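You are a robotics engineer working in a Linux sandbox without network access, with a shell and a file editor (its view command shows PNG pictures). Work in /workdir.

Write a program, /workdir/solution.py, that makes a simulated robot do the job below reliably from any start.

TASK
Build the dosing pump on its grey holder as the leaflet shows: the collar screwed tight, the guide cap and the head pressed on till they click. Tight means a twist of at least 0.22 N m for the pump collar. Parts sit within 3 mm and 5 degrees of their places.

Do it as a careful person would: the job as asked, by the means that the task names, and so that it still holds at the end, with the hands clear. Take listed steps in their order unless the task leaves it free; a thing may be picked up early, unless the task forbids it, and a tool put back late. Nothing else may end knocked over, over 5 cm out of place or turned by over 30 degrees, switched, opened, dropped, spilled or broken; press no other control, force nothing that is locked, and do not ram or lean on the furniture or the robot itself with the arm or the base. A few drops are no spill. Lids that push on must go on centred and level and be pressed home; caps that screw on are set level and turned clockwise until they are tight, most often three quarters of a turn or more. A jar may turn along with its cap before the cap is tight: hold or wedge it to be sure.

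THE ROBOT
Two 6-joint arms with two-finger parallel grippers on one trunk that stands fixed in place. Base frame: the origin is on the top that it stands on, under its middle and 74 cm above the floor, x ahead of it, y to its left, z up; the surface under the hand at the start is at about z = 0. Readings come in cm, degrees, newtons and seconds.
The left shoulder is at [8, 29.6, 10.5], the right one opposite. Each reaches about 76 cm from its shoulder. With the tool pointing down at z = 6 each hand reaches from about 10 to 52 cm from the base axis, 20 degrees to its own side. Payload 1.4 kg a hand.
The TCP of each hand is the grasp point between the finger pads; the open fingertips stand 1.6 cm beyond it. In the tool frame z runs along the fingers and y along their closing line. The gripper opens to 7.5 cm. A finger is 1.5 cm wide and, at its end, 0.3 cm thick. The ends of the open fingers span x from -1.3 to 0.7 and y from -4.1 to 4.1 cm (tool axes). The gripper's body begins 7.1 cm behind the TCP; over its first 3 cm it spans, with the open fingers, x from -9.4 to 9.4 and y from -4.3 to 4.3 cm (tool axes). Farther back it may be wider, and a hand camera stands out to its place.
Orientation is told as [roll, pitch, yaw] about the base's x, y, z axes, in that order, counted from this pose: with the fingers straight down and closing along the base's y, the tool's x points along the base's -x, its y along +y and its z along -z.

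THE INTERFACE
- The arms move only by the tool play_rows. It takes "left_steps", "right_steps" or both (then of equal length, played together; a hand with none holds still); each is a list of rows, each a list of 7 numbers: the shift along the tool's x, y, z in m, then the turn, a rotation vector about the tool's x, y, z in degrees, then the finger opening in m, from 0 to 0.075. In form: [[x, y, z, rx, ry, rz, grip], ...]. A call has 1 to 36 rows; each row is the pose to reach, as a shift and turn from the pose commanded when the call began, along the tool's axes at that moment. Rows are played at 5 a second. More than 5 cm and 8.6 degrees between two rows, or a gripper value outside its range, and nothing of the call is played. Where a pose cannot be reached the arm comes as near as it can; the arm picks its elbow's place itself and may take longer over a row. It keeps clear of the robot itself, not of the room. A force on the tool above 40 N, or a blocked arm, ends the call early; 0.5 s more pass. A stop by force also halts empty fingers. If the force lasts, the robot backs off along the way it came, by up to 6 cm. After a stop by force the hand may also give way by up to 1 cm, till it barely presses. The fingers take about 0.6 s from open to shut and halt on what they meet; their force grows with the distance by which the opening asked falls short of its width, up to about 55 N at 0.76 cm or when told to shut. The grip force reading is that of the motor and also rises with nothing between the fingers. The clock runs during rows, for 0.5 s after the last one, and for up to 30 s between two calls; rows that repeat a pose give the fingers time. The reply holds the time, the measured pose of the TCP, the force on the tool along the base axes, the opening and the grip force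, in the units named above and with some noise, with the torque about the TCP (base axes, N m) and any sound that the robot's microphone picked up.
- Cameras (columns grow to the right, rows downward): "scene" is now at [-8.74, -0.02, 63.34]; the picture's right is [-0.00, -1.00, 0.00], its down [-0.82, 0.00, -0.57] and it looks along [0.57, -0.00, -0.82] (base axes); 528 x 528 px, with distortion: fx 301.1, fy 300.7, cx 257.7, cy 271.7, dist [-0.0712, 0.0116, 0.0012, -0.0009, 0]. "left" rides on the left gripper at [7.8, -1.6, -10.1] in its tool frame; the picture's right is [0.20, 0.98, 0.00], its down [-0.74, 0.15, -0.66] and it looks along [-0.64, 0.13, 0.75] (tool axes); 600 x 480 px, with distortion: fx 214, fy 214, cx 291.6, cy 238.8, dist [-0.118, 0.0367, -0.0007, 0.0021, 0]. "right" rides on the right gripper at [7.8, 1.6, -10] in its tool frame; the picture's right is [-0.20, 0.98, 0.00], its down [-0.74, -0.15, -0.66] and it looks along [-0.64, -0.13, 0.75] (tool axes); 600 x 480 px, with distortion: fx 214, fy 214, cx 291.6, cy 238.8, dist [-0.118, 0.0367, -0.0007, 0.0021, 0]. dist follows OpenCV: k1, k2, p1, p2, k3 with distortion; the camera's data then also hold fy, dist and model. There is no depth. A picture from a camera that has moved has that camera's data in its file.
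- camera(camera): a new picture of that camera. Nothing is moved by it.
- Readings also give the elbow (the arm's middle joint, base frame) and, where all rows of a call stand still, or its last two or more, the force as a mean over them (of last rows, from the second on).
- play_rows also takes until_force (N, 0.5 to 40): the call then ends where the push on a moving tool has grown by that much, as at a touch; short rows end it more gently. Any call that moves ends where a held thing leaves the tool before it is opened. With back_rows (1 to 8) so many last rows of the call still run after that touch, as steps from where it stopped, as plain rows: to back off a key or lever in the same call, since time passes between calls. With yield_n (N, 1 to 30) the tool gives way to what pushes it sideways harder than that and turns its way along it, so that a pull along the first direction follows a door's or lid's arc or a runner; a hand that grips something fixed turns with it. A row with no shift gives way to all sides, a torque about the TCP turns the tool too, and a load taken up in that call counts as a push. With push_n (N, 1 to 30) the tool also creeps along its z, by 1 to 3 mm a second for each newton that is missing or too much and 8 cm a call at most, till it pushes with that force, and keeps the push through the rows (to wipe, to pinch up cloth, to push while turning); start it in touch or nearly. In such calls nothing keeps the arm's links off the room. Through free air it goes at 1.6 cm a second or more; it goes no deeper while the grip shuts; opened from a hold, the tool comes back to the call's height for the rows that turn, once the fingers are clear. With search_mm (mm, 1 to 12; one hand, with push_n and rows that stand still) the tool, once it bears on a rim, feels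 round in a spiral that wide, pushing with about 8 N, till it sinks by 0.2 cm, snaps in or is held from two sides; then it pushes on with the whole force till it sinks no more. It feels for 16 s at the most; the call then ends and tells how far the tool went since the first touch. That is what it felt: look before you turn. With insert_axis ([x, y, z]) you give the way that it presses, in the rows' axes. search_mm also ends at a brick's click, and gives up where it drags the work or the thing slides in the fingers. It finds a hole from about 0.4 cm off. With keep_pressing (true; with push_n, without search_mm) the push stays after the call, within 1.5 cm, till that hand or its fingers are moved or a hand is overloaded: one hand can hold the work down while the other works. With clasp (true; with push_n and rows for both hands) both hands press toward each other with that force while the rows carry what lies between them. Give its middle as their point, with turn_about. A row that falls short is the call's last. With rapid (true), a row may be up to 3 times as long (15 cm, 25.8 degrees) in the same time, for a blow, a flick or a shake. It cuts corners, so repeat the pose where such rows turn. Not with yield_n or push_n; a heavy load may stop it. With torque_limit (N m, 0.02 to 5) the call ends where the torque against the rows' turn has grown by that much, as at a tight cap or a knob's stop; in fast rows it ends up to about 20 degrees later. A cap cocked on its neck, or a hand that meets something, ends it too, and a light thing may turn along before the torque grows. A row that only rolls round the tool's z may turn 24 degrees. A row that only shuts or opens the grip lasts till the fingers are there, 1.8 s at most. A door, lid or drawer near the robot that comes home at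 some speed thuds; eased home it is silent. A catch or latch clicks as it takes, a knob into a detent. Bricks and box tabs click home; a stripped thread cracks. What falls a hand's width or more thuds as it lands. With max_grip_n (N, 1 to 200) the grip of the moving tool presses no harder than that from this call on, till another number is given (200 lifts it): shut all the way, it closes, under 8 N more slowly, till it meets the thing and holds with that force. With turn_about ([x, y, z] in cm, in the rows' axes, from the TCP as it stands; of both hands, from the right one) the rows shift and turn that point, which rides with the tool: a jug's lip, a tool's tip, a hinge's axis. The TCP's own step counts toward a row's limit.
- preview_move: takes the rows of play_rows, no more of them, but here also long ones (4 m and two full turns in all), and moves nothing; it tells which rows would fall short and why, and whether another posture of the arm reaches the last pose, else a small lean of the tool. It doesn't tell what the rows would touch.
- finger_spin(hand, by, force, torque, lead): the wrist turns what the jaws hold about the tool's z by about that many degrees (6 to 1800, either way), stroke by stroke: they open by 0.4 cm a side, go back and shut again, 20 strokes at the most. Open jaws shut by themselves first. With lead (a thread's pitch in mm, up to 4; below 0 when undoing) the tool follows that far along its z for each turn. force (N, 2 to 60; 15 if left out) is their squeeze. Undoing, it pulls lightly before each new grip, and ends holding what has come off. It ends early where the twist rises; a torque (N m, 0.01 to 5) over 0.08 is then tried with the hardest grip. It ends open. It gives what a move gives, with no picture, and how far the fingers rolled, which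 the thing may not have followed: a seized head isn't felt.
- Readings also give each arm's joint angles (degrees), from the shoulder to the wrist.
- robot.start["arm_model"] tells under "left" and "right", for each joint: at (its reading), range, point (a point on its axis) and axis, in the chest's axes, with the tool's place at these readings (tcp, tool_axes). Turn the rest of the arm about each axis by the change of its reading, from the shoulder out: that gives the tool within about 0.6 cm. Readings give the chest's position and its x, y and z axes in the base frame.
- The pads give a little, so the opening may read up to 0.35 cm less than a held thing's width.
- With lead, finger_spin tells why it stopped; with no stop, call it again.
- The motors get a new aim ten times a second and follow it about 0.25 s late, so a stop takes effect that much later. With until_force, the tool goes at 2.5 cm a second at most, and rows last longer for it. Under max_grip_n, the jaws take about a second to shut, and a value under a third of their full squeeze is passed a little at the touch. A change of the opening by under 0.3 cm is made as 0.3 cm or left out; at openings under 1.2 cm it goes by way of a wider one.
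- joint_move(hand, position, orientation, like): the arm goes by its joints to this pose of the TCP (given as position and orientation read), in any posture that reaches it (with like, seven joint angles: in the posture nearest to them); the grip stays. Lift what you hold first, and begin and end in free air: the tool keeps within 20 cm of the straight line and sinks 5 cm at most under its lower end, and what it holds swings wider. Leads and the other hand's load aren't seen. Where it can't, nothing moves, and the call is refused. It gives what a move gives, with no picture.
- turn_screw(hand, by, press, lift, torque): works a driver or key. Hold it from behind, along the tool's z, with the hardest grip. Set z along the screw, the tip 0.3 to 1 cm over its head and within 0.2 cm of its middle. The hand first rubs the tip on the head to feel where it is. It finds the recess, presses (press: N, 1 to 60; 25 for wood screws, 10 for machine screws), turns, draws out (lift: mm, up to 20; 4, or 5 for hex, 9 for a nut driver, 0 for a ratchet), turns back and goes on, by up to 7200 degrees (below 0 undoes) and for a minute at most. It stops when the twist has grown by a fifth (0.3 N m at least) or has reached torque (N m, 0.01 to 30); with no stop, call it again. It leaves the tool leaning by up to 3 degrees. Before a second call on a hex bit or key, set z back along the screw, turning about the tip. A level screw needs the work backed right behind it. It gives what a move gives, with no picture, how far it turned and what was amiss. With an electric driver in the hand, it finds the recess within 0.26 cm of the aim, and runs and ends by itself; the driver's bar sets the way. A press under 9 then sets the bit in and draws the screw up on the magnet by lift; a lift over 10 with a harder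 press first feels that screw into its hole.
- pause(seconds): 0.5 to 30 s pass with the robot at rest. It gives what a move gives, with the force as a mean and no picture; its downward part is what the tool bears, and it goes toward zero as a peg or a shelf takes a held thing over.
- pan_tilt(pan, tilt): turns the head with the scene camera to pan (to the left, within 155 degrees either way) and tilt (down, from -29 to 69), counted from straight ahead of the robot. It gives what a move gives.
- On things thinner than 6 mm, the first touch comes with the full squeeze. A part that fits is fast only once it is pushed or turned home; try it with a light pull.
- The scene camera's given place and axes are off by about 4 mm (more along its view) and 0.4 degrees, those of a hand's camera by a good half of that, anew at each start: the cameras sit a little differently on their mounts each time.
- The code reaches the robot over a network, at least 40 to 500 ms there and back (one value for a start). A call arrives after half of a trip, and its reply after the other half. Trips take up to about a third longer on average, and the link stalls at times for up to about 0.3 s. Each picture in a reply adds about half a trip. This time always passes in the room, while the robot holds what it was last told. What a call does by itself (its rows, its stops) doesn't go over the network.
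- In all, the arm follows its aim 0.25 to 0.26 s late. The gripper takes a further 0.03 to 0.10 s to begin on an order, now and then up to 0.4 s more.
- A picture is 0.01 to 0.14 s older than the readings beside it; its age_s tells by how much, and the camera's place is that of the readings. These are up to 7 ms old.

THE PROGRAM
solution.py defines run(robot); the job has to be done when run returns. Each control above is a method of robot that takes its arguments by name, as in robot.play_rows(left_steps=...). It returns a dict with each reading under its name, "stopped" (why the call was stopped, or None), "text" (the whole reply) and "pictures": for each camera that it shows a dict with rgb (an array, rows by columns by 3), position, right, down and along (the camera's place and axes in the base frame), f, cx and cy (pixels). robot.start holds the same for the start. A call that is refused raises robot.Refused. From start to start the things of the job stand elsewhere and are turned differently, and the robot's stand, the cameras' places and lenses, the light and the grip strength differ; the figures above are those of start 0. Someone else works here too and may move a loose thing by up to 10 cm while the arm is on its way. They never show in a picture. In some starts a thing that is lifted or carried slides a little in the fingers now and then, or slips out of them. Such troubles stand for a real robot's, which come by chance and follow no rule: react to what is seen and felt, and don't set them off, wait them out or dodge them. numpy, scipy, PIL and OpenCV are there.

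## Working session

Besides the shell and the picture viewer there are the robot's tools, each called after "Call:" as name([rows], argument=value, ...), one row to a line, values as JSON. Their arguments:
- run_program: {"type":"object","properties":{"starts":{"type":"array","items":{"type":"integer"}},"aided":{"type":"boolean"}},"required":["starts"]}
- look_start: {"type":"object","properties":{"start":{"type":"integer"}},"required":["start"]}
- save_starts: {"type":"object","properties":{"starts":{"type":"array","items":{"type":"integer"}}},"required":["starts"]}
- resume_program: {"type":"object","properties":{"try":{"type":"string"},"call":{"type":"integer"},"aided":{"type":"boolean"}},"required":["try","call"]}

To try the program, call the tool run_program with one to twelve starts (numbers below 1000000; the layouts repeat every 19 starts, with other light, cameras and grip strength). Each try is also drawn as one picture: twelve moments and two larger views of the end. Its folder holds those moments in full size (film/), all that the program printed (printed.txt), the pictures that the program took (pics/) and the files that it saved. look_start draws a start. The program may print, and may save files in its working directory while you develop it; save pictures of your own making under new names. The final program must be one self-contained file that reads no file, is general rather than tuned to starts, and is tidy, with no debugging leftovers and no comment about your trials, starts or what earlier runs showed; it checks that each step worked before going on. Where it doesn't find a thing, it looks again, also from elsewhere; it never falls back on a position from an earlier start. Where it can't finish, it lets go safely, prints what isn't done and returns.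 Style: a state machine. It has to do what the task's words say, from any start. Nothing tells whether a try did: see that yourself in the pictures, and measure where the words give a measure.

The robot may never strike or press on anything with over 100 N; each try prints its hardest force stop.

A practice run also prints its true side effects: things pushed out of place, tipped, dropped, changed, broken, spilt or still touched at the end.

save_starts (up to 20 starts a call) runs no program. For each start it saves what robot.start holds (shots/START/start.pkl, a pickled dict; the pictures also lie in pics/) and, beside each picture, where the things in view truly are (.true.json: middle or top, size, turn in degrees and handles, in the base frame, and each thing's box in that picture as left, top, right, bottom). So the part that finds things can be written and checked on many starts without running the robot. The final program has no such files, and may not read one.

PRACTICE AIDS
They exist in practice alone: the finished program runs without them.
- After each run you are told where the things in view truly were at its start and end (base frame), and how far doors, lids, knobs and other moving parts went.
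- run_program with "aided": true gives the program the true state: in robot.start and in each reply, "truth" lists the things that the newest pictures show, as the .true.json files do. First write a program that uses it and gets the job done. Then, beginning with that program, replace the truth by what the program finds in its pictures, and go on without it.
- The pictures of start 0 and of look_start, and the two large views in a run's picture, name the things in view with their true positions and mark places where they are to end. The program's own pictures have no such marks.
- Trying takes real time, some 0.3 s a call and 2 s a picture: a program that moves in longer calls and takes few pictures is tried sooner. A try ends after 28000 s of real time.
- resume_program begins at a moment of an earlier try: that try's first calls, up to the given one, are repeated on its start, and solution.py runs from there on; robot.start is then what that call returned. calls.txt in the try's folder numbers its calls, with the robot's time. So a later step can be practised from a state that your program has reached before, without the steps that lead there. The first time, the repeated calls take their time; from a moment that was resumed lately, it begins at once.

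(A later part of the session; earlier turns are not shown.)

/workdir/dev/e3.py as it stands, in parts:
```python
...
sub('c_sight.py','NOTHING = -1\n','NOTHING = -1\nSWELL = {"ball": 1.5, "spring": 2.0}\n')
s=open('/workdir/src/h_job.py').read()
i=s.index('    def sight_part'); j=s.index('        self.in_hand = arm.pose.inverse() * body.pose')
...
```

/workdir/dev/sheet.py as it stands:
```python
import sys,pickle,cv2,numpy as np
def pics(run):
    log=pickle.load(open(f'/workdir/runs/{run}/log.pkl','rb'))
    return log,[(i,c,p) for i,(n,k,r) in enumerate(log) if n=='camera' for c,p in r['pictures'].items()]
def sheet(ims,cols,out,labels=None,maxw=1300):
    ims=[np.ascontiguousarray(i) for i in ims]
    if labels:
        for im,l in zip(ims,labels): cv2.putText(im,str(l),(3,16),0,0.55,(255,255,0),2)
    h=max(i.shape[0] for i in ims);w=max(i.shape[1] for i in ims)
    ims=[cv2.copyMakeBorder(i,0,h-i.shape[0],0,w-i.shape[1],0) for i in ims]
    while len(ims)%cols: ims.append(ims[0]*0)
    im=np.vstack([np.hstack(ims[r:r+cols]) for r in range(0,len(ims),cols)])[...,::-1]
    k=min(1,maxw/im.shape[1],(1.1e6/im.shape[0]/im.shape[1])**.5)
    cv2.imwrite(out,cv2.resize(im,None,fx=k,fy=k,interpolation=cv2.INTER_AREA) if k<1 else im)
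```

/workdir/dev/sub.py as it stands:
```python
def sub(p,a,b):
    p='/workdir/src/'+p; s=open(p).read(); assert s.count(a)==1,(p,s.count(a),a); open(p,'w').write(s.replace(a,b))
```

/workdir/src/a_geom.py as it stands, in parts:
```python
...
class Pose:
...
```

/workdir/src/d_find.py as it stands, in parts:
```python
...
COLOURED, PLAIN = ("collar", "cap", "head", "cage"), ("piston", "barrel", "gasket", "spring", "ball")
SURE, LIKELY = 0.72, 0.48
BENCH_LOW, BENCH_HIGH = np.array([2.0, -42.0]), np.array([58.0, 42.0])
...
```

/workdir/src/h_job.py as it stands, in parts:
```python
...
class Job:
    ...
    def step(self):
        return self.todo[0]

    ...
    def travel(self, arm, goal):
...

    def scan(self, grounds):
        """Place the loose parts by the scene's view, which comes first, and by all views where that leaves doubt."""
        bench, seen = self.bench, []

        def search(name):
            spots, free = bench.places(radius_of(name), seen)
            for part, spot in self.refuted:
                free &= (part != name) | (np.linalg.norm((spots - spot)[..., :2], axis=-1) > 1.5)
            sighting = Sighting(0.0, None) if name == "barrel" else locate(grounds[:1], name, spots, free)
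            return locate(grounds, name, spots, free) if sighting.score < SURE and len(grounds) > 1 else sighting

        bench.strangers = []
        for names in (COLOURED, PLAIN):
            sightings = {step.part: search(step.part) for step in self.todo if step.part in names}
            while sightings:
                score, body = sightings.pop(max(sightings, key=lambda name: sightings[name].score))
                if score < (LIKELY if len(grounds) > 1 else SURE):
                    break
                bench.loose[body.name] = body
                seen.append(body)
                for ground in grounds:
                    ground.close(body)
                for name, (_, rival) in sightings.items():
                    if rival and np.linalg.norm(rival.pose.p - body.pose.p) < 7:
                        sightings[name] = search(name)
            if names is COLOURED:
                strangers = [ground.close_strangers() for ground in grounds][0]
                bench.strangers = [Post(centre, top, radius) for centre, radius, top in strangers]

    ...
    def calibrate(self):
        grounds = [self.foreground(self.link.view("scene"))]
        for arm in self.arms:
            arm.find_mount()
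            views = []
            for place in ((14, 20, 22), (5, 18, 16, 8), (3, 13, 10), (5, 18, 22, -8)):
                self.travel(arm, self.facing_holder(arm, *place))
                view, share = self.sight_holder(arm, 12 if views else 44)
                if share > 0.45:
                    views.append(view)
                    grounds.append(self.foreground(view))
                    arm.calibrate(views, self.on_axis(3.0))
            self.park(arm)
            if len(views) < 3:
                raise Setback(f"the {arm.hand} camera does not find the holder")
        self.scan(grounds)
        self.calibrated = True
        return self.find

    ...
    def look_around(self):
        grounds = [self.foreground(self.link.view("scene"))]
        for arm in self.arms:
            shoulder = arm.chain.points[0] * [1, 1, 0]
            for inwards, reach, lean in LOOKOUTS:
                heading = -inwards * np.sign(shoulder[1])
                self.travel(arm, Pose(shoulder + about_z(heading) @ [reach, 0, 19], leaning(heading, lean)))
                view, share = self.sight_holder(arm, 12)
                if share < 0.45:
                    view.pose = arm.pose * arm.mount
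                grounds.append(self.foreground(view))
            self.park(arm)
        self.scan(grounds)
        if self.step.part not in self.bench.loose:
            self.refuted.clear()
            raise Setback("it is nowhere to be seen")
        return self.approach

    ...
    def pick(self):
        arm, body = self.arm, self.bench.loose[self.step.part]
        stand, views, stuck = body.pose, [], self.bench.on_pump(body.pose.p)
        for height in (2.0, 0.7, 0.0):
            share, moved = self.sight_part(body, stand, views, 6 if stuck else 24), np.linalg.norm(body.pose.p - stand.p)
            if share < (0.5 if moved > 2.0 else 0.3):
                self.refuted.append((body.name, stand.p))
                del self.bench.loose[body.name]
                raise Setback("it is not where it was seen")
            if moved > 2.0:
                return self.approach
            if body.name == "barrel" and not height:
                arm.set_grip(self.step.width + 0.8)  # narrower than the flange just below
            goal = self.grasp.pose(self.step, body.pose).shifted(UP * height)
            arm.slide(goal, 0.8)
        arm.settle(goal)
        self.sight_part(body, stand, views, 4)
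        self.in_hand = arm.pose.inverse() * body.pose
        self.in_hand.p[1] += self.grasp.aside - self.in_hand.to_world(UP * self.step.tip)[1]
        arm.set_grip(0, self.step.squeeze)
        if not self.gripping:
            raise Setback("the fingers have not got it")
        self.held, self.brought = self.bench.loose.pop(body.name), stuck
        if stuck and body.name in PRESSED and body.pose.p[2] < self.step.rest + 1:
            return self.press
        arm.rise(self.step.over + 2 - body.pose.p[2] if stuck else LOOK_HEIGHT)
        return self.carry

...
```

```bash
cd /workdir/dev; cat harness.py; cat lib.py; cat t33.py; cat rep.py; cat sub.py
```

```text
"""dev wrapper: logs calls, fits; checkpoints at each state; optional truth for finding"""
import lib, pickle, os, time, traceback, copy
from lib import *
class Proxy:
    def __init__(s,robot,n=0): s.r=robot; s.start=robot.start; s.Refused=robot.Refused; s.n=n; s.log=[]; s.truth={}; s.note(robot.start)
    def note(s,r):
        for t in r.get('truth') or []:
            if t['name']!='leaflet' or t['centre'][1]<40: s.truth[t['name']]=t
    def __getattr__(s,name):
        def f(**k):
            r=getattr(s.r,name)(**k); s.n+=1; s.note(r)
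            s.log.append((s.n,name,k,dict(r)))
            extra=[l for l in r['text'].split('\n') if l.split(':')[0] not in KNOWN and 'joints allow' not in l and l!='taken']
            if r['stopped'] or extra: print(f'   [{s.n} {name}]',r['stopped'],extra)
            return r
        return f
KNOWN={'time_s','chest position','chest axes','head pan, tilt'}|{h+'_'+k for h in('left','right') for k in('position','orientation','force','ft_torque','opening','finger_force','joint angles','elbow','mean force')}
G={'px':None,'k':0,'state':'','draw':True,'job':None}
_fit=lib.fit
def fit_logged(views,bodies,priors,*a,**k):
    sup=_fit(views,bodies,priors,*a,**k)
    if G['draw'] and any(b.name not in('holder','tray','fingers') and b not in G['job'].bench.built for b in bodies):
        t=time.process_time(); os.makedirs('fits',exist_ok=True); G['k']+=1
        ims=[overlay(v,bodies,420,span=2) for v in views]
        lab=[' '.join(f'{b.name[:4]}{sup[v,b][0]*100:.0f}' for b in bodies if (v,b) in sup and sup[v,b][1]) for v in views]; G['sup']=sup
        sheet(ims,len(ims),f"fits/{G['px'].n:04d}_{G['state']}_{G['k']}.jpg",lab)
    return sup
lib.fit=fit_logged
def wrap_method(cls,name,after):
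    f=getattr(cls,name)
    def g(self,*a,**k):
        r=f(self,*a,**k); after(self,r,*a,**k); return r
    g.__name__=name; setattr(cls,name,g)
def true_of(name):
    n={v:k for k,v in TN.items()}[name]; t=G['px'].truth.get(n)
    return t and f"true {t['centre']} tilt {t['tilt']} z {t['foot_top_z']}"+(f" yaw {t['yaw']}" if name=='head' else '')
def save_job(job,state):
    r=job.link.robot; rd=job.link.reading; job.link.robot=None; job.link.reading={k:v for k,v in rd.items() if k!='pictures'}
    os.makedirs('ck',exist_ok=True); pickle.dump((job,state,G['px'].truth),open(f"ck/{G['px'].n}.pkl",'wb')); job.link.robot=r; job.link.reading=rd
def drive(robot,resume=None,stop=None,state=None,setup=None,quiet=False):
    out=sys.stdout
    if quiet: sys.stdout=open('out.txt','w',buffering=1)
    if resume:
        run,n=resume; px=Proxy(robot,n); job,name,truth=pickle.load(open(glob.glob(f'/workdir/runs/{run}*/ck/{n}.pkl')[0],'rb')); job.link.robot=px; upgrade(job)
        px.truth={**truth,**px.truth}; name=state or name
    else:
        px=Proxy(robot); job=lib.Job(px); name='start'
    G['px']=px; G['job']=job
    if setup: setup(job)
    try:
        while name:
            G['state']=name+'_'+(job.todo[0].part if job.todo else ''); save_job(job,name)
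            print(f"== {px.n} t={job.link.reading['time_s']} cpu={time.process_time():.0f} {G['state']}")
            if stop and stop(job,name): break
            nxt=job.advance(getattr(job,name)) if hasattr(job,'advance') else getattr(job,name)()
            name=nxt.__name__ if nxt else None
    except Exception: print(traceback.format_exc()[-1500:])
    finally:
        pickle.dump(px.log,open('log.pkl','wb')); sys.stdout=out
        if quiet:
            L=open('out.txt').read().split('\n'); print(*[l[:150] for l in L if l and (l[0] not in ' =' or 'File' in l)][:14],'END',G['state'],sep='\n')
    return job
def verbose():
    J=lib.Job
    wrap_method(J,'measure_held',lambda s,r,**k:print('  held',s.held.pose.p-s.on_axis(0),f'tilt {s.held.pose.tilt:.1f} yaw {s.held.pose.yaw:.0f} sup',np.array(r),'in',s.in_hand.p,f'o {s.arm.opening}','F',s.link.reading[s.arm.hand+'_force'],true_of(s.held.name)))
    wrap_method(J,'sight_part',lambda s,r,b,*a:print('  part',b.pose.p,f'sup {r:.2f} toolerr',s.arm.pose.p-s.grasp.pose(s.step,b.pose).p,true_of(b.name)))
    wrap_method(J,'approach',lambda s,r:s.grasp and print('  grasp',s.arm.hand,np.array(s.grasp[1:]),'radial',round(s.arm.heading_to(s.arm.pose.p))))
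    wrap_method(lib.Arm,'calibrate',lambda s,r,*a:print('  cal',s.hand,s.offsets,s.base_shift,f'max {r:.1f}'))
    wrap_method(lib.Arm,'set_grip',lambda s,r,*a:print('  grip',a,s.opening,s.link.reading[s.hand+'_finger_force']))
    wrap_method(lib.Arm,'slide',lambda s,r,g,*a,**k:print('     slide err',s.pose.p-g.p))
    wrap_method(lib.Arm,'nudge',lambda s,r,p,g,ax,*a,**k:print('     nudge err',(s.pose.to_world(p)-g)[ax]))

    wrap_method(J,'scan',lambda s,r,g:print('  scan',len(g),' '.join(f"{n[:4]}({b.pose.p[0]:.0f},{b.pose.p[1]:.0f})" for n,b in s.bench.loose.items())))
    wrap_method(J,'sight_on_pump',lambda s,r,h:print('  built',r.body.name,r.body.pose.p-s.on_axis(0),f'tilt {r.body.pose.tilt:.1f} yaw {r.body.pose.yaw:.1f} {r.score:.2f}',true_of(r.body.name)))
    wrap_method(lib.Arm,'anchor',lambda s,r:print('     anchor',s.hand))
    wrap_method(J,'note',lambda s,r,e:isinstance(e,ValueError) and print(traceback.format_exc()[-900:]))
    wrap_method(J,'stroke',lambda s,r,*a,**k:s.arm.grip==0 and print('   stroke',f'{s.swing:.1f} twist {s.twist:.2f} free {np.median(s.free_twists or [0]):.2f}',s.bench.built[-1].pose.p-s.on_axis(0),true_of('collar')))
    wrap_method(J,'sight_stem',lambda s,r:print('  stem',r[0]-s.on_axis(0),round(r[1],2),true_of('piston')))
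    wrap_method(lib.Arm,'follow',lambda s,r,*a,**k:k.get('load') is not None and print('   load',k['load'][2],(s.pose*G['job'].in_hand).p-G['job'].on_axis(0),round((s.pose*G['job'].in_hand).tilt,1),r[s.hand+'_force']))
    wrap_method(J,'sight_barrel',lambda s,r:print('  inside',r))
import glob,sys,pickle,json
sys.path.insert(0,'/workdir/dev')
for _f in sorted(glob.glob('/workdir/src/*.py')): exec(compile(open(_f).read(),_f,'exec'))
from sheet import sheet,pics
np.set_printoptions(precision=2,suppress=True,linewidth=200)
TP=np.array([(x,y,0.) for x in np.arange(10,50,1.5) for y in np.arange(-32,30,1.5)])
TN={'gasket':'gasket','pump barrel':'barrel','valve ball':'ball','ball cage':'cage','pump spring':'spring','piston':'piston','pump collar':'collar','guide cap':'cap','pump head':'head'}
def true_bodies(things):
    B={}
    for t in things:
        if t['name'] in TN:
            n=TN[t['name']]; p=np.array(t['centre'],float); p[2]=t['foot_top_z'][0] if n!='ball' else p[2]-.8
            R=about_z(t['yaw']) if n=='head' else np.eye(3)
            if n=='head': p-=R[:,0]*2.5
            B[n]=Body(n,Pose(p,R))
    return B
def overlay(view,bodies,zoom=3,box=None,span=2,pad=15):
    o=Outline(view,bodies); im=np.clip(view.colour*150,0,255).astype(np.uint8)
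    if not len(o.uv): return im
    off,w=o.measure(view,span)
    if box is None: box=np.r_[np.maximum(o.uv.min(0)-pad,0),np.minimum(o.uv.max(0)+pad,view.size)].astype(int)
    if zoom>20: zoom=zoom/max(box[2]-box[0],box[3]-box[1])
    im=cv2.resize(im[box[1]:box[3],box[0]:box[2]],None,fx=zoom,fy=zoom,interpolation=cv2.INTER_CUBIC)
    for uv,n,d,k in zip(o.uv,o.normal,off,w):
        a=(uv-box[:2]+.5)*zoom-.5; b=(uv+n*d-box[:2]+.5)*zoom-.5
        cv2.circle(im,tuple((a*8).astype(int)),10,(0,255,0) if k>.12 and abs(d)<1 else (255,0,255),-1,cv2.LINE_AA,3)
        if k>.12: cv2.line(im,tuple((a*8).astype(int)),tuple((b*8).astype(int)),(255,255,0),1,cv2.LINE_AA,3)
    return im[::-1,::-1] if view.f[0]<260 else im
def dims(views,bodies,span=2.5,acc=None,show=True):
    acc={} if acc is None else acc
    for v in views:
        o=Outline(v,bodies,1.5)
        if not len(o.uv): continue
        off,w=o.measure(v,span)
        for k in np.flatnonzero(w>.2):
            b=bodies[o.owner[k]]; s=b.solids[o.solid[k]]; F=b.pose*s.frame; L=F.to_local(o.points[k])
            if isinstance(s,Lathe):
                r=np.hypot(*L[:2]); on=np.abs(s.a-[r,L[2]]).max(1)<1e-6
                key=(b.name,int(o.solid[k]),'circ' if on.any() else 'side',round(r,2),round(L[2],2) if on.any() else -1)
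                D=np.array([[L[0]/r,L[1]/r,0],[0,0,1]])@F.R.T
            elif isinstance(s,Hull): continue
            elif 0:
                e=[0 if abs(L[a]-s.ends[0,a])<1e-6 else 1 if abs(L[a]-s.ends[1,a])<1e-6 else -1 for a in range(3)]
                a=0 if e[0]>=0 else 1
                if e[2]<0: continue
                key=(b.name,int(o.solid[k]),'xy'[a],round(abs(L[a]),2),round(L[2],2)); D=np.array([np.eye(3)[a]*np.sign(L[a]),[0,0,1]])@F.R.T
            else:
                key=(b.name,0,'ball',s.radius,-1); D=np.array([unit(L),[0,0,0]])@F.R.T
            J=(v.project(o.points[k]+1e-3*D)-o.uv[k])@o.normal[k]*1e3
            acc.setdefault(key,[]).append((J[0],J[1],off[k],w[k]))
    if show:
        for key in sorted(acc):
            A=np.array(acc[key])
            if len(A)<12: continue
            x=np.zeros(2)
            for _ in range(5):
                ww=A[:,3]/(1+((A[:,2]-A[:,:2]@x)/.5)**2); H=(A[:,:2].T*ww)@A[:,:2]+np.eye(2)*30
                x=np.linalg.solve(H,(A[:,:2].T*ww)@A[:,2])
            print(*key,len(A),'dr,dz',x,'sd',np.sqrt(np.diag(np.linalg.inv(H))))
    return acc
def tool_of(log,i,c):
    for j in range(i,-1,-1):
        r=log[j][2]
        if c+'_position' in r: return Pose(r[c+'_position'],tool_axes(*r[c+'_orientation'])),r
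def load(run,ck=None):
    d=sorted(glob.glob(f'/workdir/runs/{run}*' if not run.endswith('/') else f'/workdir/runs/{run}'))[0]; log={n:(name,k,r) for n,name,k,r in pickle.load(open(d+'/log.pkl','rb'))}
    cks=sorted(int(f.split('/')[-1][:-4]) for f in glob.glob(d+'/ck/*.pkl'))
    job=pickle.load(open(f'{d}/ck/{ck if ck is not None else cks[-1]}.pkl','rb'))[0]
    return log,job
def view_at(log,job,n):
    name,k,r=log[n]; c=k['camera']; v=View(r['pictures'][c],TP)
    if c!='scene':
        a=[a for a in job.arms if a.hand==c][0]; rd=next((log[m][2] for m in range(n,0,-1) if m in log and c+'_opening' in log[m][2]),job.link.reading); v.joints=a.chain.solve(Pose(rd[c+'_position'],tool_axes(*rd[c+'_orientation']))); v.pose=a.pose_at(v.joints)*a.mount
        o=next((log[m][2][c+'_opening'] for m in range(n,0,-1) if m in log and c+'_opening' in log[m][2]),7.5); v.fingers=Fingers(v,a.mount,o)
    return v
def raw(log,ns,out='/workdir/view/a.png',cols=3,box=None,zoom=1):
    ims=[]
    for n in ns:
        c=log[n][1]['camera']; im=log[n][2]['pictures'][c]['rgb']; im=im if c=='scene' else im[::-1,::-1]
        if box: im=im[box[1]:box[3],box[0]:box[2]]
        ims.append(cv2.resize(np.ascontiguousarray(im),None,fx=zoom,fy=zoom,interpolation=cv2.INTER_CUBIC))
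    sheet(ims,cols,out,[f"{n} {log[n][1]['camera']}" for n in ns])
def truth_of_start(s):
    th={}
    for c in ['scene','left','right']:
        for t in json.load(open(f'/workdir/shots/{s%19}/pics/000_{c}.true.json'))['things']: th.setdefault(t['name'],t)
    return th
def job_at(log,job,n):
    m=next(m for m in range(n,0,-1) if m in log and 'left_position' in log[m][2]); job.link.reading=log[m][2]
    c=log[n][1]['camera']; v=View(log[n][2]['pictures'][c],TP); v.camera=c
    if c!='scene':
        a=[a for a in job.arms if a.hand==c][0]; v.joints=a.q; v.pose=a.pose*a.mount; v.fingers=Fingers(v,a.mount,a.opening)
    return v
def draw_bodies(v,bodies,posts=()):
    im=np.clip(v.colour*150,0,255).astype(np.uint8)
    for b in bodies:
        for c in b.clouds[:3]:
            uv=v.project(c); uv=uv[uv[:,0]>-9e3].astype(np.int32)
            if len(uv): cv2.polylines(im,[cv2.convexHull(uv)],True,(255,255,0),1)
    for p in posts:
        a=np.linspace(0,6.28,20); c=np.array([p.frame.p+[p.radius*np.cos(t),p.radius*np.sin(t),z] for t in a for z in(0,p.top)])
        uv=v.project(c); uv=uv[uv[:,0]>-9e3].astype(np.int32)
        if len(uv): cv2.polylines(im,[cv2.convexHull(uv)],True,(255,0,255),1)
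    return im
class Replay:
    class Refused(Exception): pass
    def __init__(s,log,n): s.log,s.n=log,n
    def __getattr__(s,name):
        def f(**k):
            while True:
                s.n+=1; nm,kk,r=s.log[s.n]
                if nm==name and kk.get('camera')==k.get('camera'): return r
                if 'left_position' in r: s.job.link.reading=r
        return f
def replay(run,n,log=None):
    log=log or load(run+'/',0)[0]
    job,state,truth=pickle.load(open(f'/workdir/runs/{run}/ck/{n}.pkl','rb')); job.link.robot=Replay(log,n); job.link.robot.job=job
    return job
def states(run,pat):
    import re
    return [(int(n),s) for n,s in re.findall(r'== (\d+) t=\S+ cpu=\S+ ('+pat+r')\n',open(f'/workdir/runs/{run}/out.txt').read())]
_replay=replay
def upgrade(job):
    for a in job.arms:
        if not hasattr(a,'learnt'): a.learnt=np.zeros(6)
    if not hasattr(job,'brought'): job.brought=False
    return job
def replay(run,n,log=None): return upgrade(_replay(run,n,log))
from lib import *
ims=[];lab=[]
for run,n,true in (('027_start31',73,(48.5,-1)),('027_start34',None,(53,22.6))):
    log=load(run+'/',0)[0]; S=states(run,r'\w+'); n=n or next(m for m,s in S if s=='look_around_barrel'); end=next(m for m,s in S if m>n)
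    job=replay(run,n,log); G=[]
    for m in range(n+1,end+1):
        if log[m][0]!='camera': continue
        v=job_at(log,job,m); G.append(job.foreground(v))
    spots,free=job.bench.places(1.8,[b for b in job.bench.loose.values() if b.name!='barrel']); d=np.linalg.norm(spots[...,:2]-true,axis=-1)
    for g in G:
        for b in job.bench.loose.values():
            if b.name!='barrel': g.close(b)
    o=[]
    for g in G:
        sc,sh=g.contours('barrel',spots); at=np.unravel_index((sc*(d<1.2)).argmax(),sc.shape); o.append(f'{sc[at]:.2f}/{sh[at]:.2f}')
        v=g.view; c=v.project(np.r_[true,4.]).astype(int)
        if v.shows(c[None].astype(float))[0]:
            im=np.pad(np.clip(v.colour*150,0,255).astype(np.uint8),((50,50),(50,50),(0,0)))[c[1]:c[1]+100,c[0]:c[0]+100]
            im=cv2.resize(im,None,fx=1.8,fy=1.8,interpolation=cv2.INTER_CUBIC); ims.append(im if v.camera=='scene' else im[::-1,::-1]); lab.append(o[-1])
    x=locate(G,'barrel',spots,free&(d<2)); y=locate(G,'barrel',spots,free&(d>3))
    print(run,*o,f'true {x.score:.2f} false {y.score:.2f}',y.body.pose.p)
sheet(ims,6,'/workdir/view/a.png',lab)
import re,sys,glob,collections
"""compact per-part report of runs"""
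for d in sorted(sum((glob.glob(f'/workdir/runs/{a}*') for a in sys.argv[1].split(',')),[])):
    rows=collections.OrderedDict(); part=state=None
    for l in open(d+'/out.txt'):
        m=re.match(r'== (\d+) t=\S+ cpu=\S+ (\w+)_(\w*)',l)
        if m: state,part=m.group(2),m.group(3); r=rows.setdefault(part,dict(n=m.group(1),sup=[],held=[],x=[])); continue
        if l.startswith('  part'): r['sup'].append(re.search(r'sup (\S+)',l).group(1)[2:])
        elif l.startswith('  grasp'): m=re.match(r'  grasp (\w)\w+ \[\s*(\S+)\s+(\S+).*radial (\S+)',l); r['x'].append(f'{m.group(1)}{float(m.group(2))-float(m.group(4)):.0f}/{float(m.group(3)):.0f}')
        elif l.startswith('  held'):
            m=re.match(r'  held \[(.*?)\] tilt (\S+) yaw (\S+) sup \[(.*?)\].* o (\S+)',l); p=[float(x) for x in m.group(1).split()]; t=re.search(r'tilt (\d+) z \[(\S+),',l)
            r['held'].append((p,m.group(2),'/'.join(f'{float(x)*100:.0f}' for x in m.group(4).split()),m.group(5),t and t.groups()))
        elif l.startswith('  built'): r['x'].append(re.sub(r'\s+',' ',re.sub(r'true \[.*?\]|yaw \S+|tilt |\[|\]','',l.split(part)[1])).strip())
        elif l.startswith('     anchor'): r['a']=r.get('a',0)+1
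        elif l.startswith('   load'): r['load']=l.split()[1]
        elif l.startswith('   stroke'): r['tw']=' '.join(l.split()[2:6])
        elif (l[0] not in ' =' or l.startswith('   [')) and 'torque g' not in l: r['x'].append(l.strip()[:70] if 'heard' not in l else l[l.index('heard')+6:][:12])
    print(d.split('/')[-1])
    for part,r in rows.items():
        if not r['held'] and not r['x'] or len(sys.argv)>2 and part not in sys.argv[2:]: continue
        h=r['held']; e=h[-1] if h else None
        print(f" {r['n']:>3} {part[:4]} {min(r['sup'] or ['-'])} o{h[0][3]} {len(h)}x {h[0][2]}>{e[2]} d{(e[0][0]**2+e[0][1]**2)**.5:.2f} z{e[0][2]:.2f} t{e[1]} T{e[4] and '/'.join(e[4])}" if h else f" {r['n']} {part}",f"a{r.get('a',0)}",r.get('load',''),r.get('tw',''),'|'.join(r['x'][:6]))
def sub(p,a,b):
    p='/workdir/src/'+p; s=open(p).read(); assert s.count(a)==1,(p,s.count(a),a); open(p,'w').write(s.replace(a,b))
```

```bash
cd /workdir/dev; cat > /tmp/x.py <<'EOF'
from sub import sub
sub('d_find.py','SURE, LIKELY = 0.72, 0.48','SURE, LIKELY, WORTH_A_LOOK = 0.72, 0.48, 0.28')
sub('h_job.py','def scan(self, grounds):','def scan(self, grounds, missing=None):')
sub('h_job.py','''                score, body = sightings.pop(max(sightings, key=lambda name: sightings[name].score))
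                if score < (LIKELY if len(grounds) > 1 else SURE):
                    break
''','''                best = max(sightings, key=lambda name: sightings[name].score)
                score, body = sightings.pop(best)
                if score < (WORTH_A_LOOK if best == missing else LIKELY if len(grounds) > 1 else SURE):
                    continue
''')
sub('h_job.py','''                heading = -inwards * np.sign(shoulder[1])
                self.travel(arm, Pose(shoulder''','''                heading = (8 * (self.setbacks % 3) - inwards) * np.sign(shoulder[1])
                self.travel(arm, Pose(shoulder''')
sub('h_job.py','''        self.scan(grounds)
        if self.step.part not in''','''        self.scan(grounds, missing=self.step.part)
        if self.step.part not in''')
sub('h_job.py','''            if share < (0.5 if moved > 2.0 else 0.3):''','''            if share < (0.5 if moved > 2.0 or body.name == "barrel" else 0.3):''')
EOF
PYTHONPATH=. python /tmp/x.py; sed -i "s/wrap_method(J,'scan',lambda s,r,g:/wrap_method(J,'scan',lambda s,r,g,**k:/" harness.py; grep -h -A0 '^  part' ../runs/02[67]*/out.txt | wc -l; python rep.py 026,027 barrel | cut -c1-150; cat ../solution.py
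```

```text
825
026_start20
  59 barr 76 o3.5 7x 87/84>90/80 d0.01 z1.90 t0.7 T2/1.8 a2   l1/22|-0.08 0.14 1.88 0.9 0.88 0 z 1.8, 10.2
026_start21
  66 barr 68 o3.46 6x 82/76>93/81 d0.06 z2.10 t0.2 T1/2.1 a4   l-0/22|-0.03 -0.05 1.82 0.6 0.84 0 z 1.8, 10.2
026_start22
  73 barr 90 o3.49 9x 93/66>85/74 d0.05 z1.88 t0.1 T0/1.9 a6   r-1/42|barrel: joint_move was refused: it found no way there; nothing moved|r30/42|-0.0
026_start26
026_start27
026_start28
  63 barr 77 o3.49 6x 87/71>94/75 d0.05 z1.78 t0.3 T1/1.8 a2   l0/22|0.09 -0.04 1.8 1.2 0.83 0 z 1.8, 10.2
027_start23
  56 barr 83 o3.5 6x 86/85>94/70 d0.01 z1.87 t0.2 T1/1.8 a1   l0/22|-0.07 0.09 1.92 0.6 0.92 0 z 1.8, 10.2
027_start29
027_start30
  84 barr 70 o3.46 10x 67/69>77/75 d0.05 z1.77 t0.5 T1/1.8 a3   l0/27|0. 0.1 1.8 0.2 0.87 0 z 1.8, 10.2
027_start31
 63 barrel a8   l0/22|barrel: it is not where it was seen|barrel: it is nowhere to be seen|r0/27|barrel: the fingers have not got it|r-1/22
027_start33
027_start34
 64 barrel a29   barrel: it is nowhere to be seen|barrel: it is nowhere to be seen|barrel: it is nowhere to be seen|barrel: it is nowhere to be seen|b
027_start35
  67 barr 84 o3.43 8x 84/79>89/88 d0.06 z1.81 t0.3 T0/1.8 a1   l0/22|-0.07 0.05 1.86 0.2 0.88 0 z 1.8, 10.2
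027_start36
027_start37
  75 barr 78 o3.48 9x 83/81>89/77 d0.06 z1.87 t0.2 T1/1.8 a3   l0/22|0. 0.1 1.87 0.3 0.90 0 z 1.8, 10.2
027_start41
 61 barrel a12   r-0/42|barrel: the fingers have not got it|barrel: it is nowhere to be seen|barrel: it is nowhere to be seen|barrel: it is nowhere to
027_start45
  60 barr 84 o3.49 6x 91/53>99/61 d0.03 z1.89 t0.8 T2/1.8 a0   r-0/22|-0.07 -0.06 1.82 0.6 0.84 0 z 1.8, 10.2
027_start46
  64 barr 77 o3.48 8x 86/82>97/65 d0.06 z1.83 t0.3 T1/1.8 a2   l30/17|-0.08 0.12 1.9 0.8 0.92 0 z 1.8, 10.2
import sys
sys.path.insert(0,'/workdir/dev')
from harness import *
def run(robot):
    verbose(); drive(robot,quiet=True)
```

Call:
run_program(starts=[41,29,31,33,34,36,45,22])

```text
start 41: the program ran to its end; ended at 199 s after 93 calls; force stops 0; side effects: none; picture: runs/028_start41/film.png
truly, at the start (base frame, cm): gasket middle [33.6, 6.9, 1.9], turned -90.0 degrees; pump barrel middle [18.8, 27.7, 4.2], turned -63.0 degrees; valve ball middle [33.6, 24.4, 0.8], turned -135.0 degrees; ball cage middle [42.4, -4.3, 0.9], turned 164.0 degrees; pump spring middle [43.9, -10.8, 1.5], turned -39.0 degrees; piston middle [13.4, -6.6, 3.8], turned -77.0 degrees; pump collar middle [42.1, 6.9, 1.1], turned -3.0 degrees; guide cap middle [25.8, -16.5, 1.0], turned 11.0 degrees; pump head middle [38.2, -23.2, 1.5], turned 173.0 degrees; blue dish soap bottle middle [36.0, 30.0, 6.9], turned -83.0 degrees; green screw cap middle [25.5, 31.0, 1.8], turned -90.0 degrees; blue nozzle middle [22.5, 37.0, 0.9], turned -90.0 degrees; yellow nozzle middle [23.5, 43.0, 0.9], turned -90.0 degrees; leaflet middle [56.9, -9.0, 13.3], turned -90.0 degrees; green dust cover middle [22.5, 50.0, 1.3], turned -90.0 degrees; leaflet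 middle [56.9, 54.0, 13.3], turned -90.0 degrees
truly, at the end (base frame, cm): gasket middle [38.1, 11.1, 0.7], turned 100.0 degrees; pump barrel middle [18.8, 27.7, 4.2], turned -63.0 degrees; valve ball middle [33.6, 24.4, 0.8], turned -135.0 degrees; ball cage middle [42.4, -4.3, 0.9], turned 164.0 degrees; pump spring middle [43.9, -10.8, 1.5], turned -39.0 degrees; piston middle [13.4, -6.6, 3.8], turned -77.0 degrees; pump collar middle [42.1, 6.8, 1.1], turned -3.0 degrees; guide cap middle [25.8, -16.5, 1.0], turned 11.0 degrees; pump head middle [38.2, -23.2, 1.5], turned 173.0 degrees; blue dish soap bottle middle [36.0, 30.0, 6.9], turned -83.0 degrees; green screw cap middle [25.5, 31.0, 1.8], turned -90.0 degrees; blue nozzle middle [22.5, 37.0, 0.9], turned -90.0 degrees; yellow nozzle middle [23.5, 43.0, 0.9], turned -90.0 degrees; green dust cover middle [22.5, 50.0, 1.3], turned -90.0 degrees; green dish soap bottle middle [37.0, 70.0, 6.9], turned -99.0 degrees; leaflet middle [59.2, 54.3, 13.3], turned -87.0 degrees
gasket: the fingers have not got it
gasket: it is not where it was seen
gasket: it is not where it was seen
gasket: it is not where it was seen
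gasket: no grasp reaches it
gasket: no grasp reaches it
gasket: no grasp reaches it
gasket: no grasp reaches it
gasket: no grasp reaches it
Not done: gasket, barrel, ball, cage, spring, piston, collar, cap, head
END
recover_gasket

start 29: the program ran to its end; ended at 998 s after 534 calls; force stops 0; side effects: none; picture: runs/028_start29/film.png
truly, at the start (base frame, cm): gasket middle [38.0, 13.2, 1.9], turned -85.0 degrees; pump barrel middle [47.0, 7.6, 4.2], turned 153.0 degrees; valve ball middle [47.0, 27.9, 0.8], turned -73.0 degrees; ball cage middle [35.2, 24.2, 0.9], turned 60.0 degrees; pump spring middle [17.6, -19.2, 1.5], turned 71.0 degrees; piston middle [43.8, -4.1, 3.8], turned 133.0 degrees; pump collar middle [32.7, -13.4, 1.1], turned -142.0 degrees; guide cap middle [23.6, 5.1, 1.0], turned 174.0 degrees; pump head middle [43.7, -22.2, 1.5], turned 162.0 degrees; blue dish soap bottle middle [41.0, 35.0, 6.9], turned -83.0 degrees; green screw cap middle [30.5, 36.0, 1.8], turned -90.0 degrees; blue nozzle middle [27.5, 42.0, 0.9], turned -90.0 degrees; yellow nozzle middle [28.5, 48.0, 0.9], turned -90.0 degrees; leaflet middle [62.1, -5.6, 13.3], turned -89.0 degrees; green dust cover middle [27.5, 55.0, 1.3], turned -90.0 degrees; leaflet middle [61.9, 59.0, 13.3], turned -90.0 degrees
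truly, at the end (base frame, cm): piston middle [33.1, 0.0, 11.6], turned 149.0 degrees; pump collar middle [33.0, 0.0, 7.9], turned -128.0 degrees; guide cap middle [33.1, -0.1, 10.3], turned -180.0 degrees; pump head middle [33.1, -2.5, 15.4], turned -89.0 degrees; green screw cap middle [30.5, 36.0, 1.8], turned -90.0 degrees; blue nozzle middle [27.5, 42.0, 0.9], turned -90.0 degrees; blue dish soap bottle middle [41.0, 35.0, 6.9], turned -83.0 degrees; yellow nozzle middle [28.5, 48.0, 0.9], turned -90.0 degrees
spring: it is not where it was seen
END
finish_

start 31: the program ran to its end; ended at 707 s after 330 calls; force stops 0; side effects: none; picture: runs/028_start31/film.png
truly, at the start (base frame, cm): gasket middle [39.2, 12.5, 1.9], turned -89.0 degrees; pump barrel middle [45.9, 5.1, 4.2], turned -89.0 degrees; valve ball middle [35.3, 18.7, 0.8], turned 119.0 degrees; ball cage middle [23.8, 16.8, 0.9], turned 52.0 degrees; pump spring middle [38.5, -27.8, 1.5], turned -11.0 degrees; piston middle [43.5, -0.9, 3.8], turned 108.0 degrees; pump collar middle [20.9, 1.7, 1.1], turned 108.0 degrees; guide cap middle [43.2, -9.2, 1.0], turned -148.0 degrees; pump head middle [31.3, -19.1, 1.5], turned -90.0 degrees; blue dish soap bottle middle [41.0, 35.0, 6.9], turned -83.0 degrees; green screw cap middle [30.5, 36.0, 1.8], turned -90.0 degrees; blue nozzle middle [27.5, 42.0, 0.9], turned -90.0 degrees; yellow nozzle middle [28.5, 48.0, 0.9], turned -90.0 degrees; leaflet middle [61.6, -3.7, 13.3], turned -89.0 degrees; green dust cover middle [27.5, 55.0, 1.3], turned -90.0 degrees; leaflet middle [61.9, 59.0, 13.3], turned -90.0 degrees
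truly, at the end (base frame, cm): gasket middle [33.0, 0.0, 8.2], turned -42.0 degrees; pump barrel middle [33.0, 0.1, 6.0], turned -104.0 degrees; pump spring middle [33.1, 0.1, 6.3], turned 32.0 degrees; piston middle [43.5, -0.9, 3.8], turned 108.0 degrees; pump collar middle [20.9, 1.7, 1.1], turned 108.0 degrees; guide cap middle [43.2, -9.2, 1.0], turned -148.0 degrees; pump head middle [31.3, -19.1, 1.5], turned -90.0 degrees; green screw cap middle [30.5, 36.0, 1.8], turned -90.0 degrees; blue nozzle middle [27.5, 42.0, 0.9], turned -90.0 degrees; blue dish soap bottle middle [41.0, 35.0, 6.9], turned -83.0 degrees; yellow nozzle middle [28.5, 48.0, 0.9], turned -90.0 degrees
spring: it is caught on the barrel's rim
spring: it is caught on the barrel's rim
spring: it is caught on the barrel's rim
spring: it is caught on the barrel's rim
spring: it is caught on the barrel's rim
spring: it is caught on the barrel's rim
spring: it is caught on the barrel's rim
spring: it is caught on the barrel's rim
spring: it is caught on the barrel's rim
Not done: spring, piston, collar, cap, head
END
centre_spring

start 33: the program ran to its end; ended at 788 s after 479 calls; force stops 0; side effects: none; picture: runs/028_start33/film.png
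truly, at the start (base frame, cm): gasket middle [38.5, 12.3, 1.9], turned -92.0 degrees; pump barrel middle [26.8, 5.5, 4.2], turned -115.0 degrees; valve ball middle [23.1, 17.5, 0.8], turned 39.0 degrees; ball cage middle [35.0, 29.9, 0.9], turned 49.0 degrees; pump spring middle [46.8, 3.8, 1.5], turned 10.0 degrees; piston middle [41.4, -12.2, 3.8], turned 167.0 degrees; pump collar middle [35.8, -20.6, 1.1], turned -178.0 degrees; guide cap middle [29.8, -28.5, 1.0], turned 85.0 degrees; pump head middle [18.7, 2.6, 1.5], turned 90.0 degrees; green screw cap middle [30.5, 36.0, 1.8], turned -90.0 degrees; blue dish soap bottle middle [41.0, 35.0, 6.9], turned -83.0 degrees; blue nozzle middle [27.5, 42.0, 0.9], turned -90.0 degrees; yellow nozzle middle [28.5, 48.0, 0.9], turned -90.0 degrees; green dust cover middle [27.5, 55.0, 1.3], turned -90.0 degrees; leaflet middle [61.7, -4.8, 13.3], turned -90.0 degrees; leaflet middle [61.9, 59.0, 13.3], turned -90.0 degrees
truly, at the end (base frame, cm): piston middle [33.1, 0.0, 11.6], turned -171.0 degrees; pump collar middle [33.0, 0.0, 7.9], turned -155.0 degrees; guide cap middle [33.1, 0.0, 10.3], turned 129.0 degrees; pump head middle [33.1, -2.5, 15.4], turned -91.0 degrees; green screw cap middle [30.5, 36.0, 1.8], turned -90.0 degrees; blue nozzle middle [27.5, 42.0, 0.9], turned -90.0 degrees; blue dish soap bottle middle [41.0, 35.0, 6.9], turned -83.0 degrees; yellow nozzle middle [28.5, 48.0, 0.9], turned -90.0 degrees
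END
finish_

start 34: the program ran to its end; ended at 1150 s after 569 calls; force stops 0; side effects: none; picture: runs/028_start34/film.png
truly, at the start (base frame, cm): gasket middle [38.7, 12.5, 1.9], turned -90.0 degrees; pump barrel middle [53.0, 22.6, 4.2], turned 79.0 degrees; valve ball middle [43.9, 8.5, 0.8], turned 46.0 degrees; ball cage middle [48.2, 16.5, 0.9], turned 178.0 degrees; pump spring middle [43.0, -3.4, 1.5], turned 57.0 degrees; piston middle [40.3, -20.9, 3.8], turned 167.0 degrees; pump collar middle [22.1, 10.0, 1.1], turned 170.0 degrees; guide cap middle [17.4, -16.1, 1.0], turned -116.0 degrees; pump head middle [33.9, -9.8, 1.5], turned 82.0 degrees; blue dish soap bottle middle [41.0, 35.0, 6.9], turned -83.0 degrees; green screw cap middle [30.5, 36.0, 1.8], turned -90.0 degrees; blue nozzle middle [27.5, 42.0, 0.9], turned -90.0 degrees; leaflet middle [60.4, -8.4, 13.3], turned -92.0 degrees; yellow nozzle middle [28.5, 48.0, 0.9], turned -90.0 degrees; green dust cover middle [27.5, 55.0, 1.3], turned -90.0 degrees; leaflet middle [61.9, 59.0, 13.3], turned -90.0 degrees
truly, at the end (base frame, cm): piston middle [33.0, -0.1, 11.6], turned -159.0 degrees; pump collar middle [33.0, 0.0, 7.9], turned 179.0 degrees; guide cap middle [33.0, 0.0, 10.3], turned -74.0 degrees; pump head middle [33.0, -2.6, 15.4], turned -90.0 degrees; green screw cap middle [30.5, 36.0, 1.8], turned -90.0 degrees; blue nozzle middle [27.5, 42.0, 0.9], turned -90.0 degrees; blue dish soap bottle middle [41.0, 35.0, 6.9], turned -83.0 degrees; yellow nozzle middle [28.5, 48.0, 0.9], turned -90.0 degrees
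gasket: it does not sit right
spring: the right hand cannot reach [39.  5.  9.]
spring: it is caught on the barrel's rim
spring: the right hand cannot reach [39.  5.  9.]
collar: the left arm was stopped: stopped in row 7 (left hand): the held thing left the tool; the commanded pose is now the measured one
collar: it is not on the pump
head: it is not where it was seen
END
finish_

start 36: the program ran to its end; ended at 808 s after 476 calls; force stops 0; side effects: none; picture: runs/028_start36/film.png
truly, at the start (base frame, cm): gasket middle [39.0, 12.2, 1.9], turned -92.0 degrees; pump barrel middle [14.3, 3.1, 4.2], turned 169.0 degrees; valve ball middle [49.2, -15.0, 0.8], turned 17.0 degrees; ball cage middle [43.9, -8.0, 0.9], turned -88.0 degrees; pump spring middle [22.2, -1.3, 1.5], turned -27.0 degrees; piston middle [49.5, 8.3, 3.8], turned -174.0 degrees; pump collar middle [42.0, -16.4, 1.1], turned -35.0 degrees; guide cap middle [43.4, 3.2, 1.0], turned -155.0 degrees; pump head middle [27.4, -15.2, 1.5], turned 112.0 degrees; blue dish soap bottle middle [41.0, 35.0, 6.9], turned -83.0 degrees; green screw cap middle [30.5, 36.0, 1.8], turned -90.0 degrees; blue nozzle middle [27.5, 42.0, 0.9], turned -90.0 degrees; yellow nozzle middle [28.5, 48.0, 0.9], turned -90.0 degrees; leaflet middle [63.1, -5.6, 13.3], turned -90.0 degrees; green dust cover middle [27.5, 55.0, 1.3], turned -90.0 degrees; leaflet middle [61.9, 59.0, 13.3], turned -90.0 degrees
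truly, at the end (base frame, cm): piston middle [33.1, 0.0, 11.6], turned 164.0 degrees; pump collar middle [33.0, 0.0, 7.9], turned -16.0 degrees; guide cap middle [33.1, 0.0, 10.3], turned -169.0 degrees; pump head middle [33.1, -2.5, 15.4], turned -90.0 degrees; green screw cap middle [30.5, 36.0, 1.8], turned -90.0 degrees; blue nozzle middle [27.5, 42.0, 0.9], turned -90.0 degrees; blue dish soap bottle middle [41.0, 35.0, 6.9], turned -83.0 degrees; yellow nozzle middle [28.5, 48.0, 0.9], turned -90.0 degrees
END
finish_

start 45: the program ran to its end; ended at 266 s after 133 calls; force stops 0; side effects: none; picture: runs/028_start45/film.png
truly, at the start (base frame, cm): gasket middle [34.1, 7.5, 1.9], turned -89.0 degrees; pump barrel middle [10.6, -1.0, 4.2], turned 103.0 degrees; valve ball middle [27.7, 23.5, 0.8], turned -18.0 degrees; ball cage middle [31.9, 17.0, 0.9], turned 91.0 degrees; pump spring middle [34.8, -26.7, 1.5], turned -138.0 degrees; piston middle [42.0, 13.3, 3.8], turned -19.0 degrees; pump collar middle [14.9, -11.0, 1.1], turned 7.0 degrees; guide cap middle [23.3, -17.5, 1.0], turned 148.0 degrees; pump head middle [39.4, -11.4, 1.5], turned 170.0 degrees; blue dish soap bottle middle [36.0, 30.0, 6.9], turned -83.0 degrees; green screw cap middle [25.5, 31.0, 1.8], turned -90.0 degrees; blue nozzle middle [22.5, 37.0, 0.9], turned -90.0 degrees; yellow nozzle middle [23.5, 43.0, 0.9], turned -90.0 degrees; leaflet middle [56.9, -9.0, 13.3], turned -90.0 degrees; green dust cover middle [22.5, 50.0, 1.3], turned -90.0 degrees; leaflet middle [56.9, 54.0, 13.3], turned -90.0 degrees
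truly, at the end (base frame, cm): gasket middle [28.1, 66.6, 2.5], turned 87.0 degrees; pump barrel middle [10.6, -1.0, 4.2], turned 103.0 degrees; valve ball middle [27.7, 23.5, 0.8], turned -18.0 degrees; ball cage middle [31.9, 17.0, 0.9], turned 91.0 degrees; pump spring middle [34.8, -26.7, 1.5], turned -138.0 degrees; piston middle [42.0, 13.3, 3.8], turned -19.0 degrees; pump collar middle [14.9, -11.0, 1.1], turned 7.0 degrees; guide cap middle [23.3, -17.5, 1.0], turned 148.0 degrees; pump head middle [39.4, -11.4, 1.5], turned 170.0 degrees; blue nozzle middle [22.5, 37.0, 0.9], turned -90.0 degrees; blue dish soap bottle middle [36.0, 30.0, 6.9], turned -83.0 degrees; green screw cap middle [25.6, 30.9, 1.8], turned -89.0 degrees; yellow nozzle middle [23.5, 43.0, 0.9], turned -90.0 degrees; green dust cover middle [22.5, 50.0, 1.3], turned -90.0 degrees; green dish soap bottle middle [37.0, 70.0, 6.9], turned -99.0 degrees; leaflet middle [59.2, 54.3, 13.3], turned -87.0 degrees
gasket: it is not on the pump
gasket: it is not where it was seen
gasket: it is not on the pump
gasket: it is nowhere to be seen
gasket: it is not on the pump
Traceback (most recent call last):
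  File "/workdir/dev/harness.py", line 55, in drive
  File "/workdir/src/h_job.py", line 224, in advance
  File "/workdir/src/h_job.py", line 293, in look_around
  File "/workdir/src/h_job.py", line 97, in sight_holder
KeyError: (<lib.View object at 0x7f6940161850>, <lib.Body object at 0x7f69403617f0>)
END
look_around_gasket

start 22: the program ran to its end; ended at 236 s after 146 calls; force stops 0; side effects: none; picture: runs/028_start22/film.png
truly, at the start (base frame, cm): gasket middle [33.6, 6.9, 1.9], turned -90.0 degrees; pump barrel middle [18.8, 27.7, 4.2], turned -63.0 degrees; valve ball middle [33.6, 24.4, 0.8], turned -135.0 degrees; ball cage middle [42.4, -4.3, 0.9], turned 164.0 degrees; pump spring middle [43.9, -10.8, 1.5], turned -39.0 degrees; piston middle [13.4, -6.6, 3.8], turned -77.0 degrees; pump collar middle [42.1, 6.9, 1.1], turned -3.0 degrees; guide cap middle [25.8, -16.5, 1.0], turned 11.0 degrees; pump head middle [38.2, -23.2, 1.5], turned 173.0 degrees; blue dish soap bottle middle [36.0, 30.0, 6.9], turned -83.0 degrees; green screw cap middle [25.5, 31.0, 1.8], turned -90.0 degrees; blue nozzle middle [22.5, 37.0, 0.9], turned -90.0 degrees; yellow nozzle middle [23.5, 43.0, 0.9], turned -90.0 degrees; leaflet middle [56.9, -9.0, 13.3], turned -90.0 degrees; green dust cover middle [22.5, 50.0, 1.3], turned -90.0 degrees; leaflet middle [56.9, 54.0, 13.3], turned -90.0 degrees
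truly, at the end (base frame, cm): gasket middle [28.0, -5.0, 8.2], turned -69.0 degrees; pump barrel middle [28.1, -5.0, 6.0], turned -96.0 degrees; valve ball middle [37.0, 26.3, 0.8], turned -70.0 degrees; ball cage middle [42.4, -4.3, 0.9], turned 164.0 degrees; pump spring middle [43.9, -10.8, 1.5], turned -39.0 degrees; piston middle [13.4, -6.6, 3.8], turned -77.0 degrees; pump collar middle [42.1, 6.9, 1.1], turned -3.0 degrees; guide cap middle [25.8, -16.5, 1.0], turned 11.0 degrees; pump head middle [38.2, -23.2, 1.5], turned 173.0 degrees; blue nozzle middle [22.5, 37.0, 0.9], turned -90.0 degrees; blue dish soap bottle middle [36.0, 30.0, 6.9], turned -83.0 degrees; green screw cap middle [25.5, 31.0, 1.8], turned -90.0 degrees; yellow nozzle middle [23.5, 43.0, 0.9], turned -90.0 degrees; green dust cover middle [22.5, 50.0, 1.3], turned -90.0 degrees; leaflet middle [56.9, 54.0, 13.3], turned -90.0 degrees; green dish soap bottle middle [37.0, 70.0, 6.9], turned -99.0 degrees
ball: the fingers have not got it
ball: it is not where it was seen
Traceback (most recent call last):
  File "/workdir/dev/harness.py", line 55, in drive
  File "/workdir/src/h_job.py", line 224, in advance
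  File "/workdir/src/h_job.py", line 293, in look_around
  File "/workdir/src/h_job.py", line 97, in sight_holder
KeyError: (<lib.View object at 0x7f8c37515610>, <lib.Body object at 0x7f8c4a5ae450>)
END
look_around_ball
```

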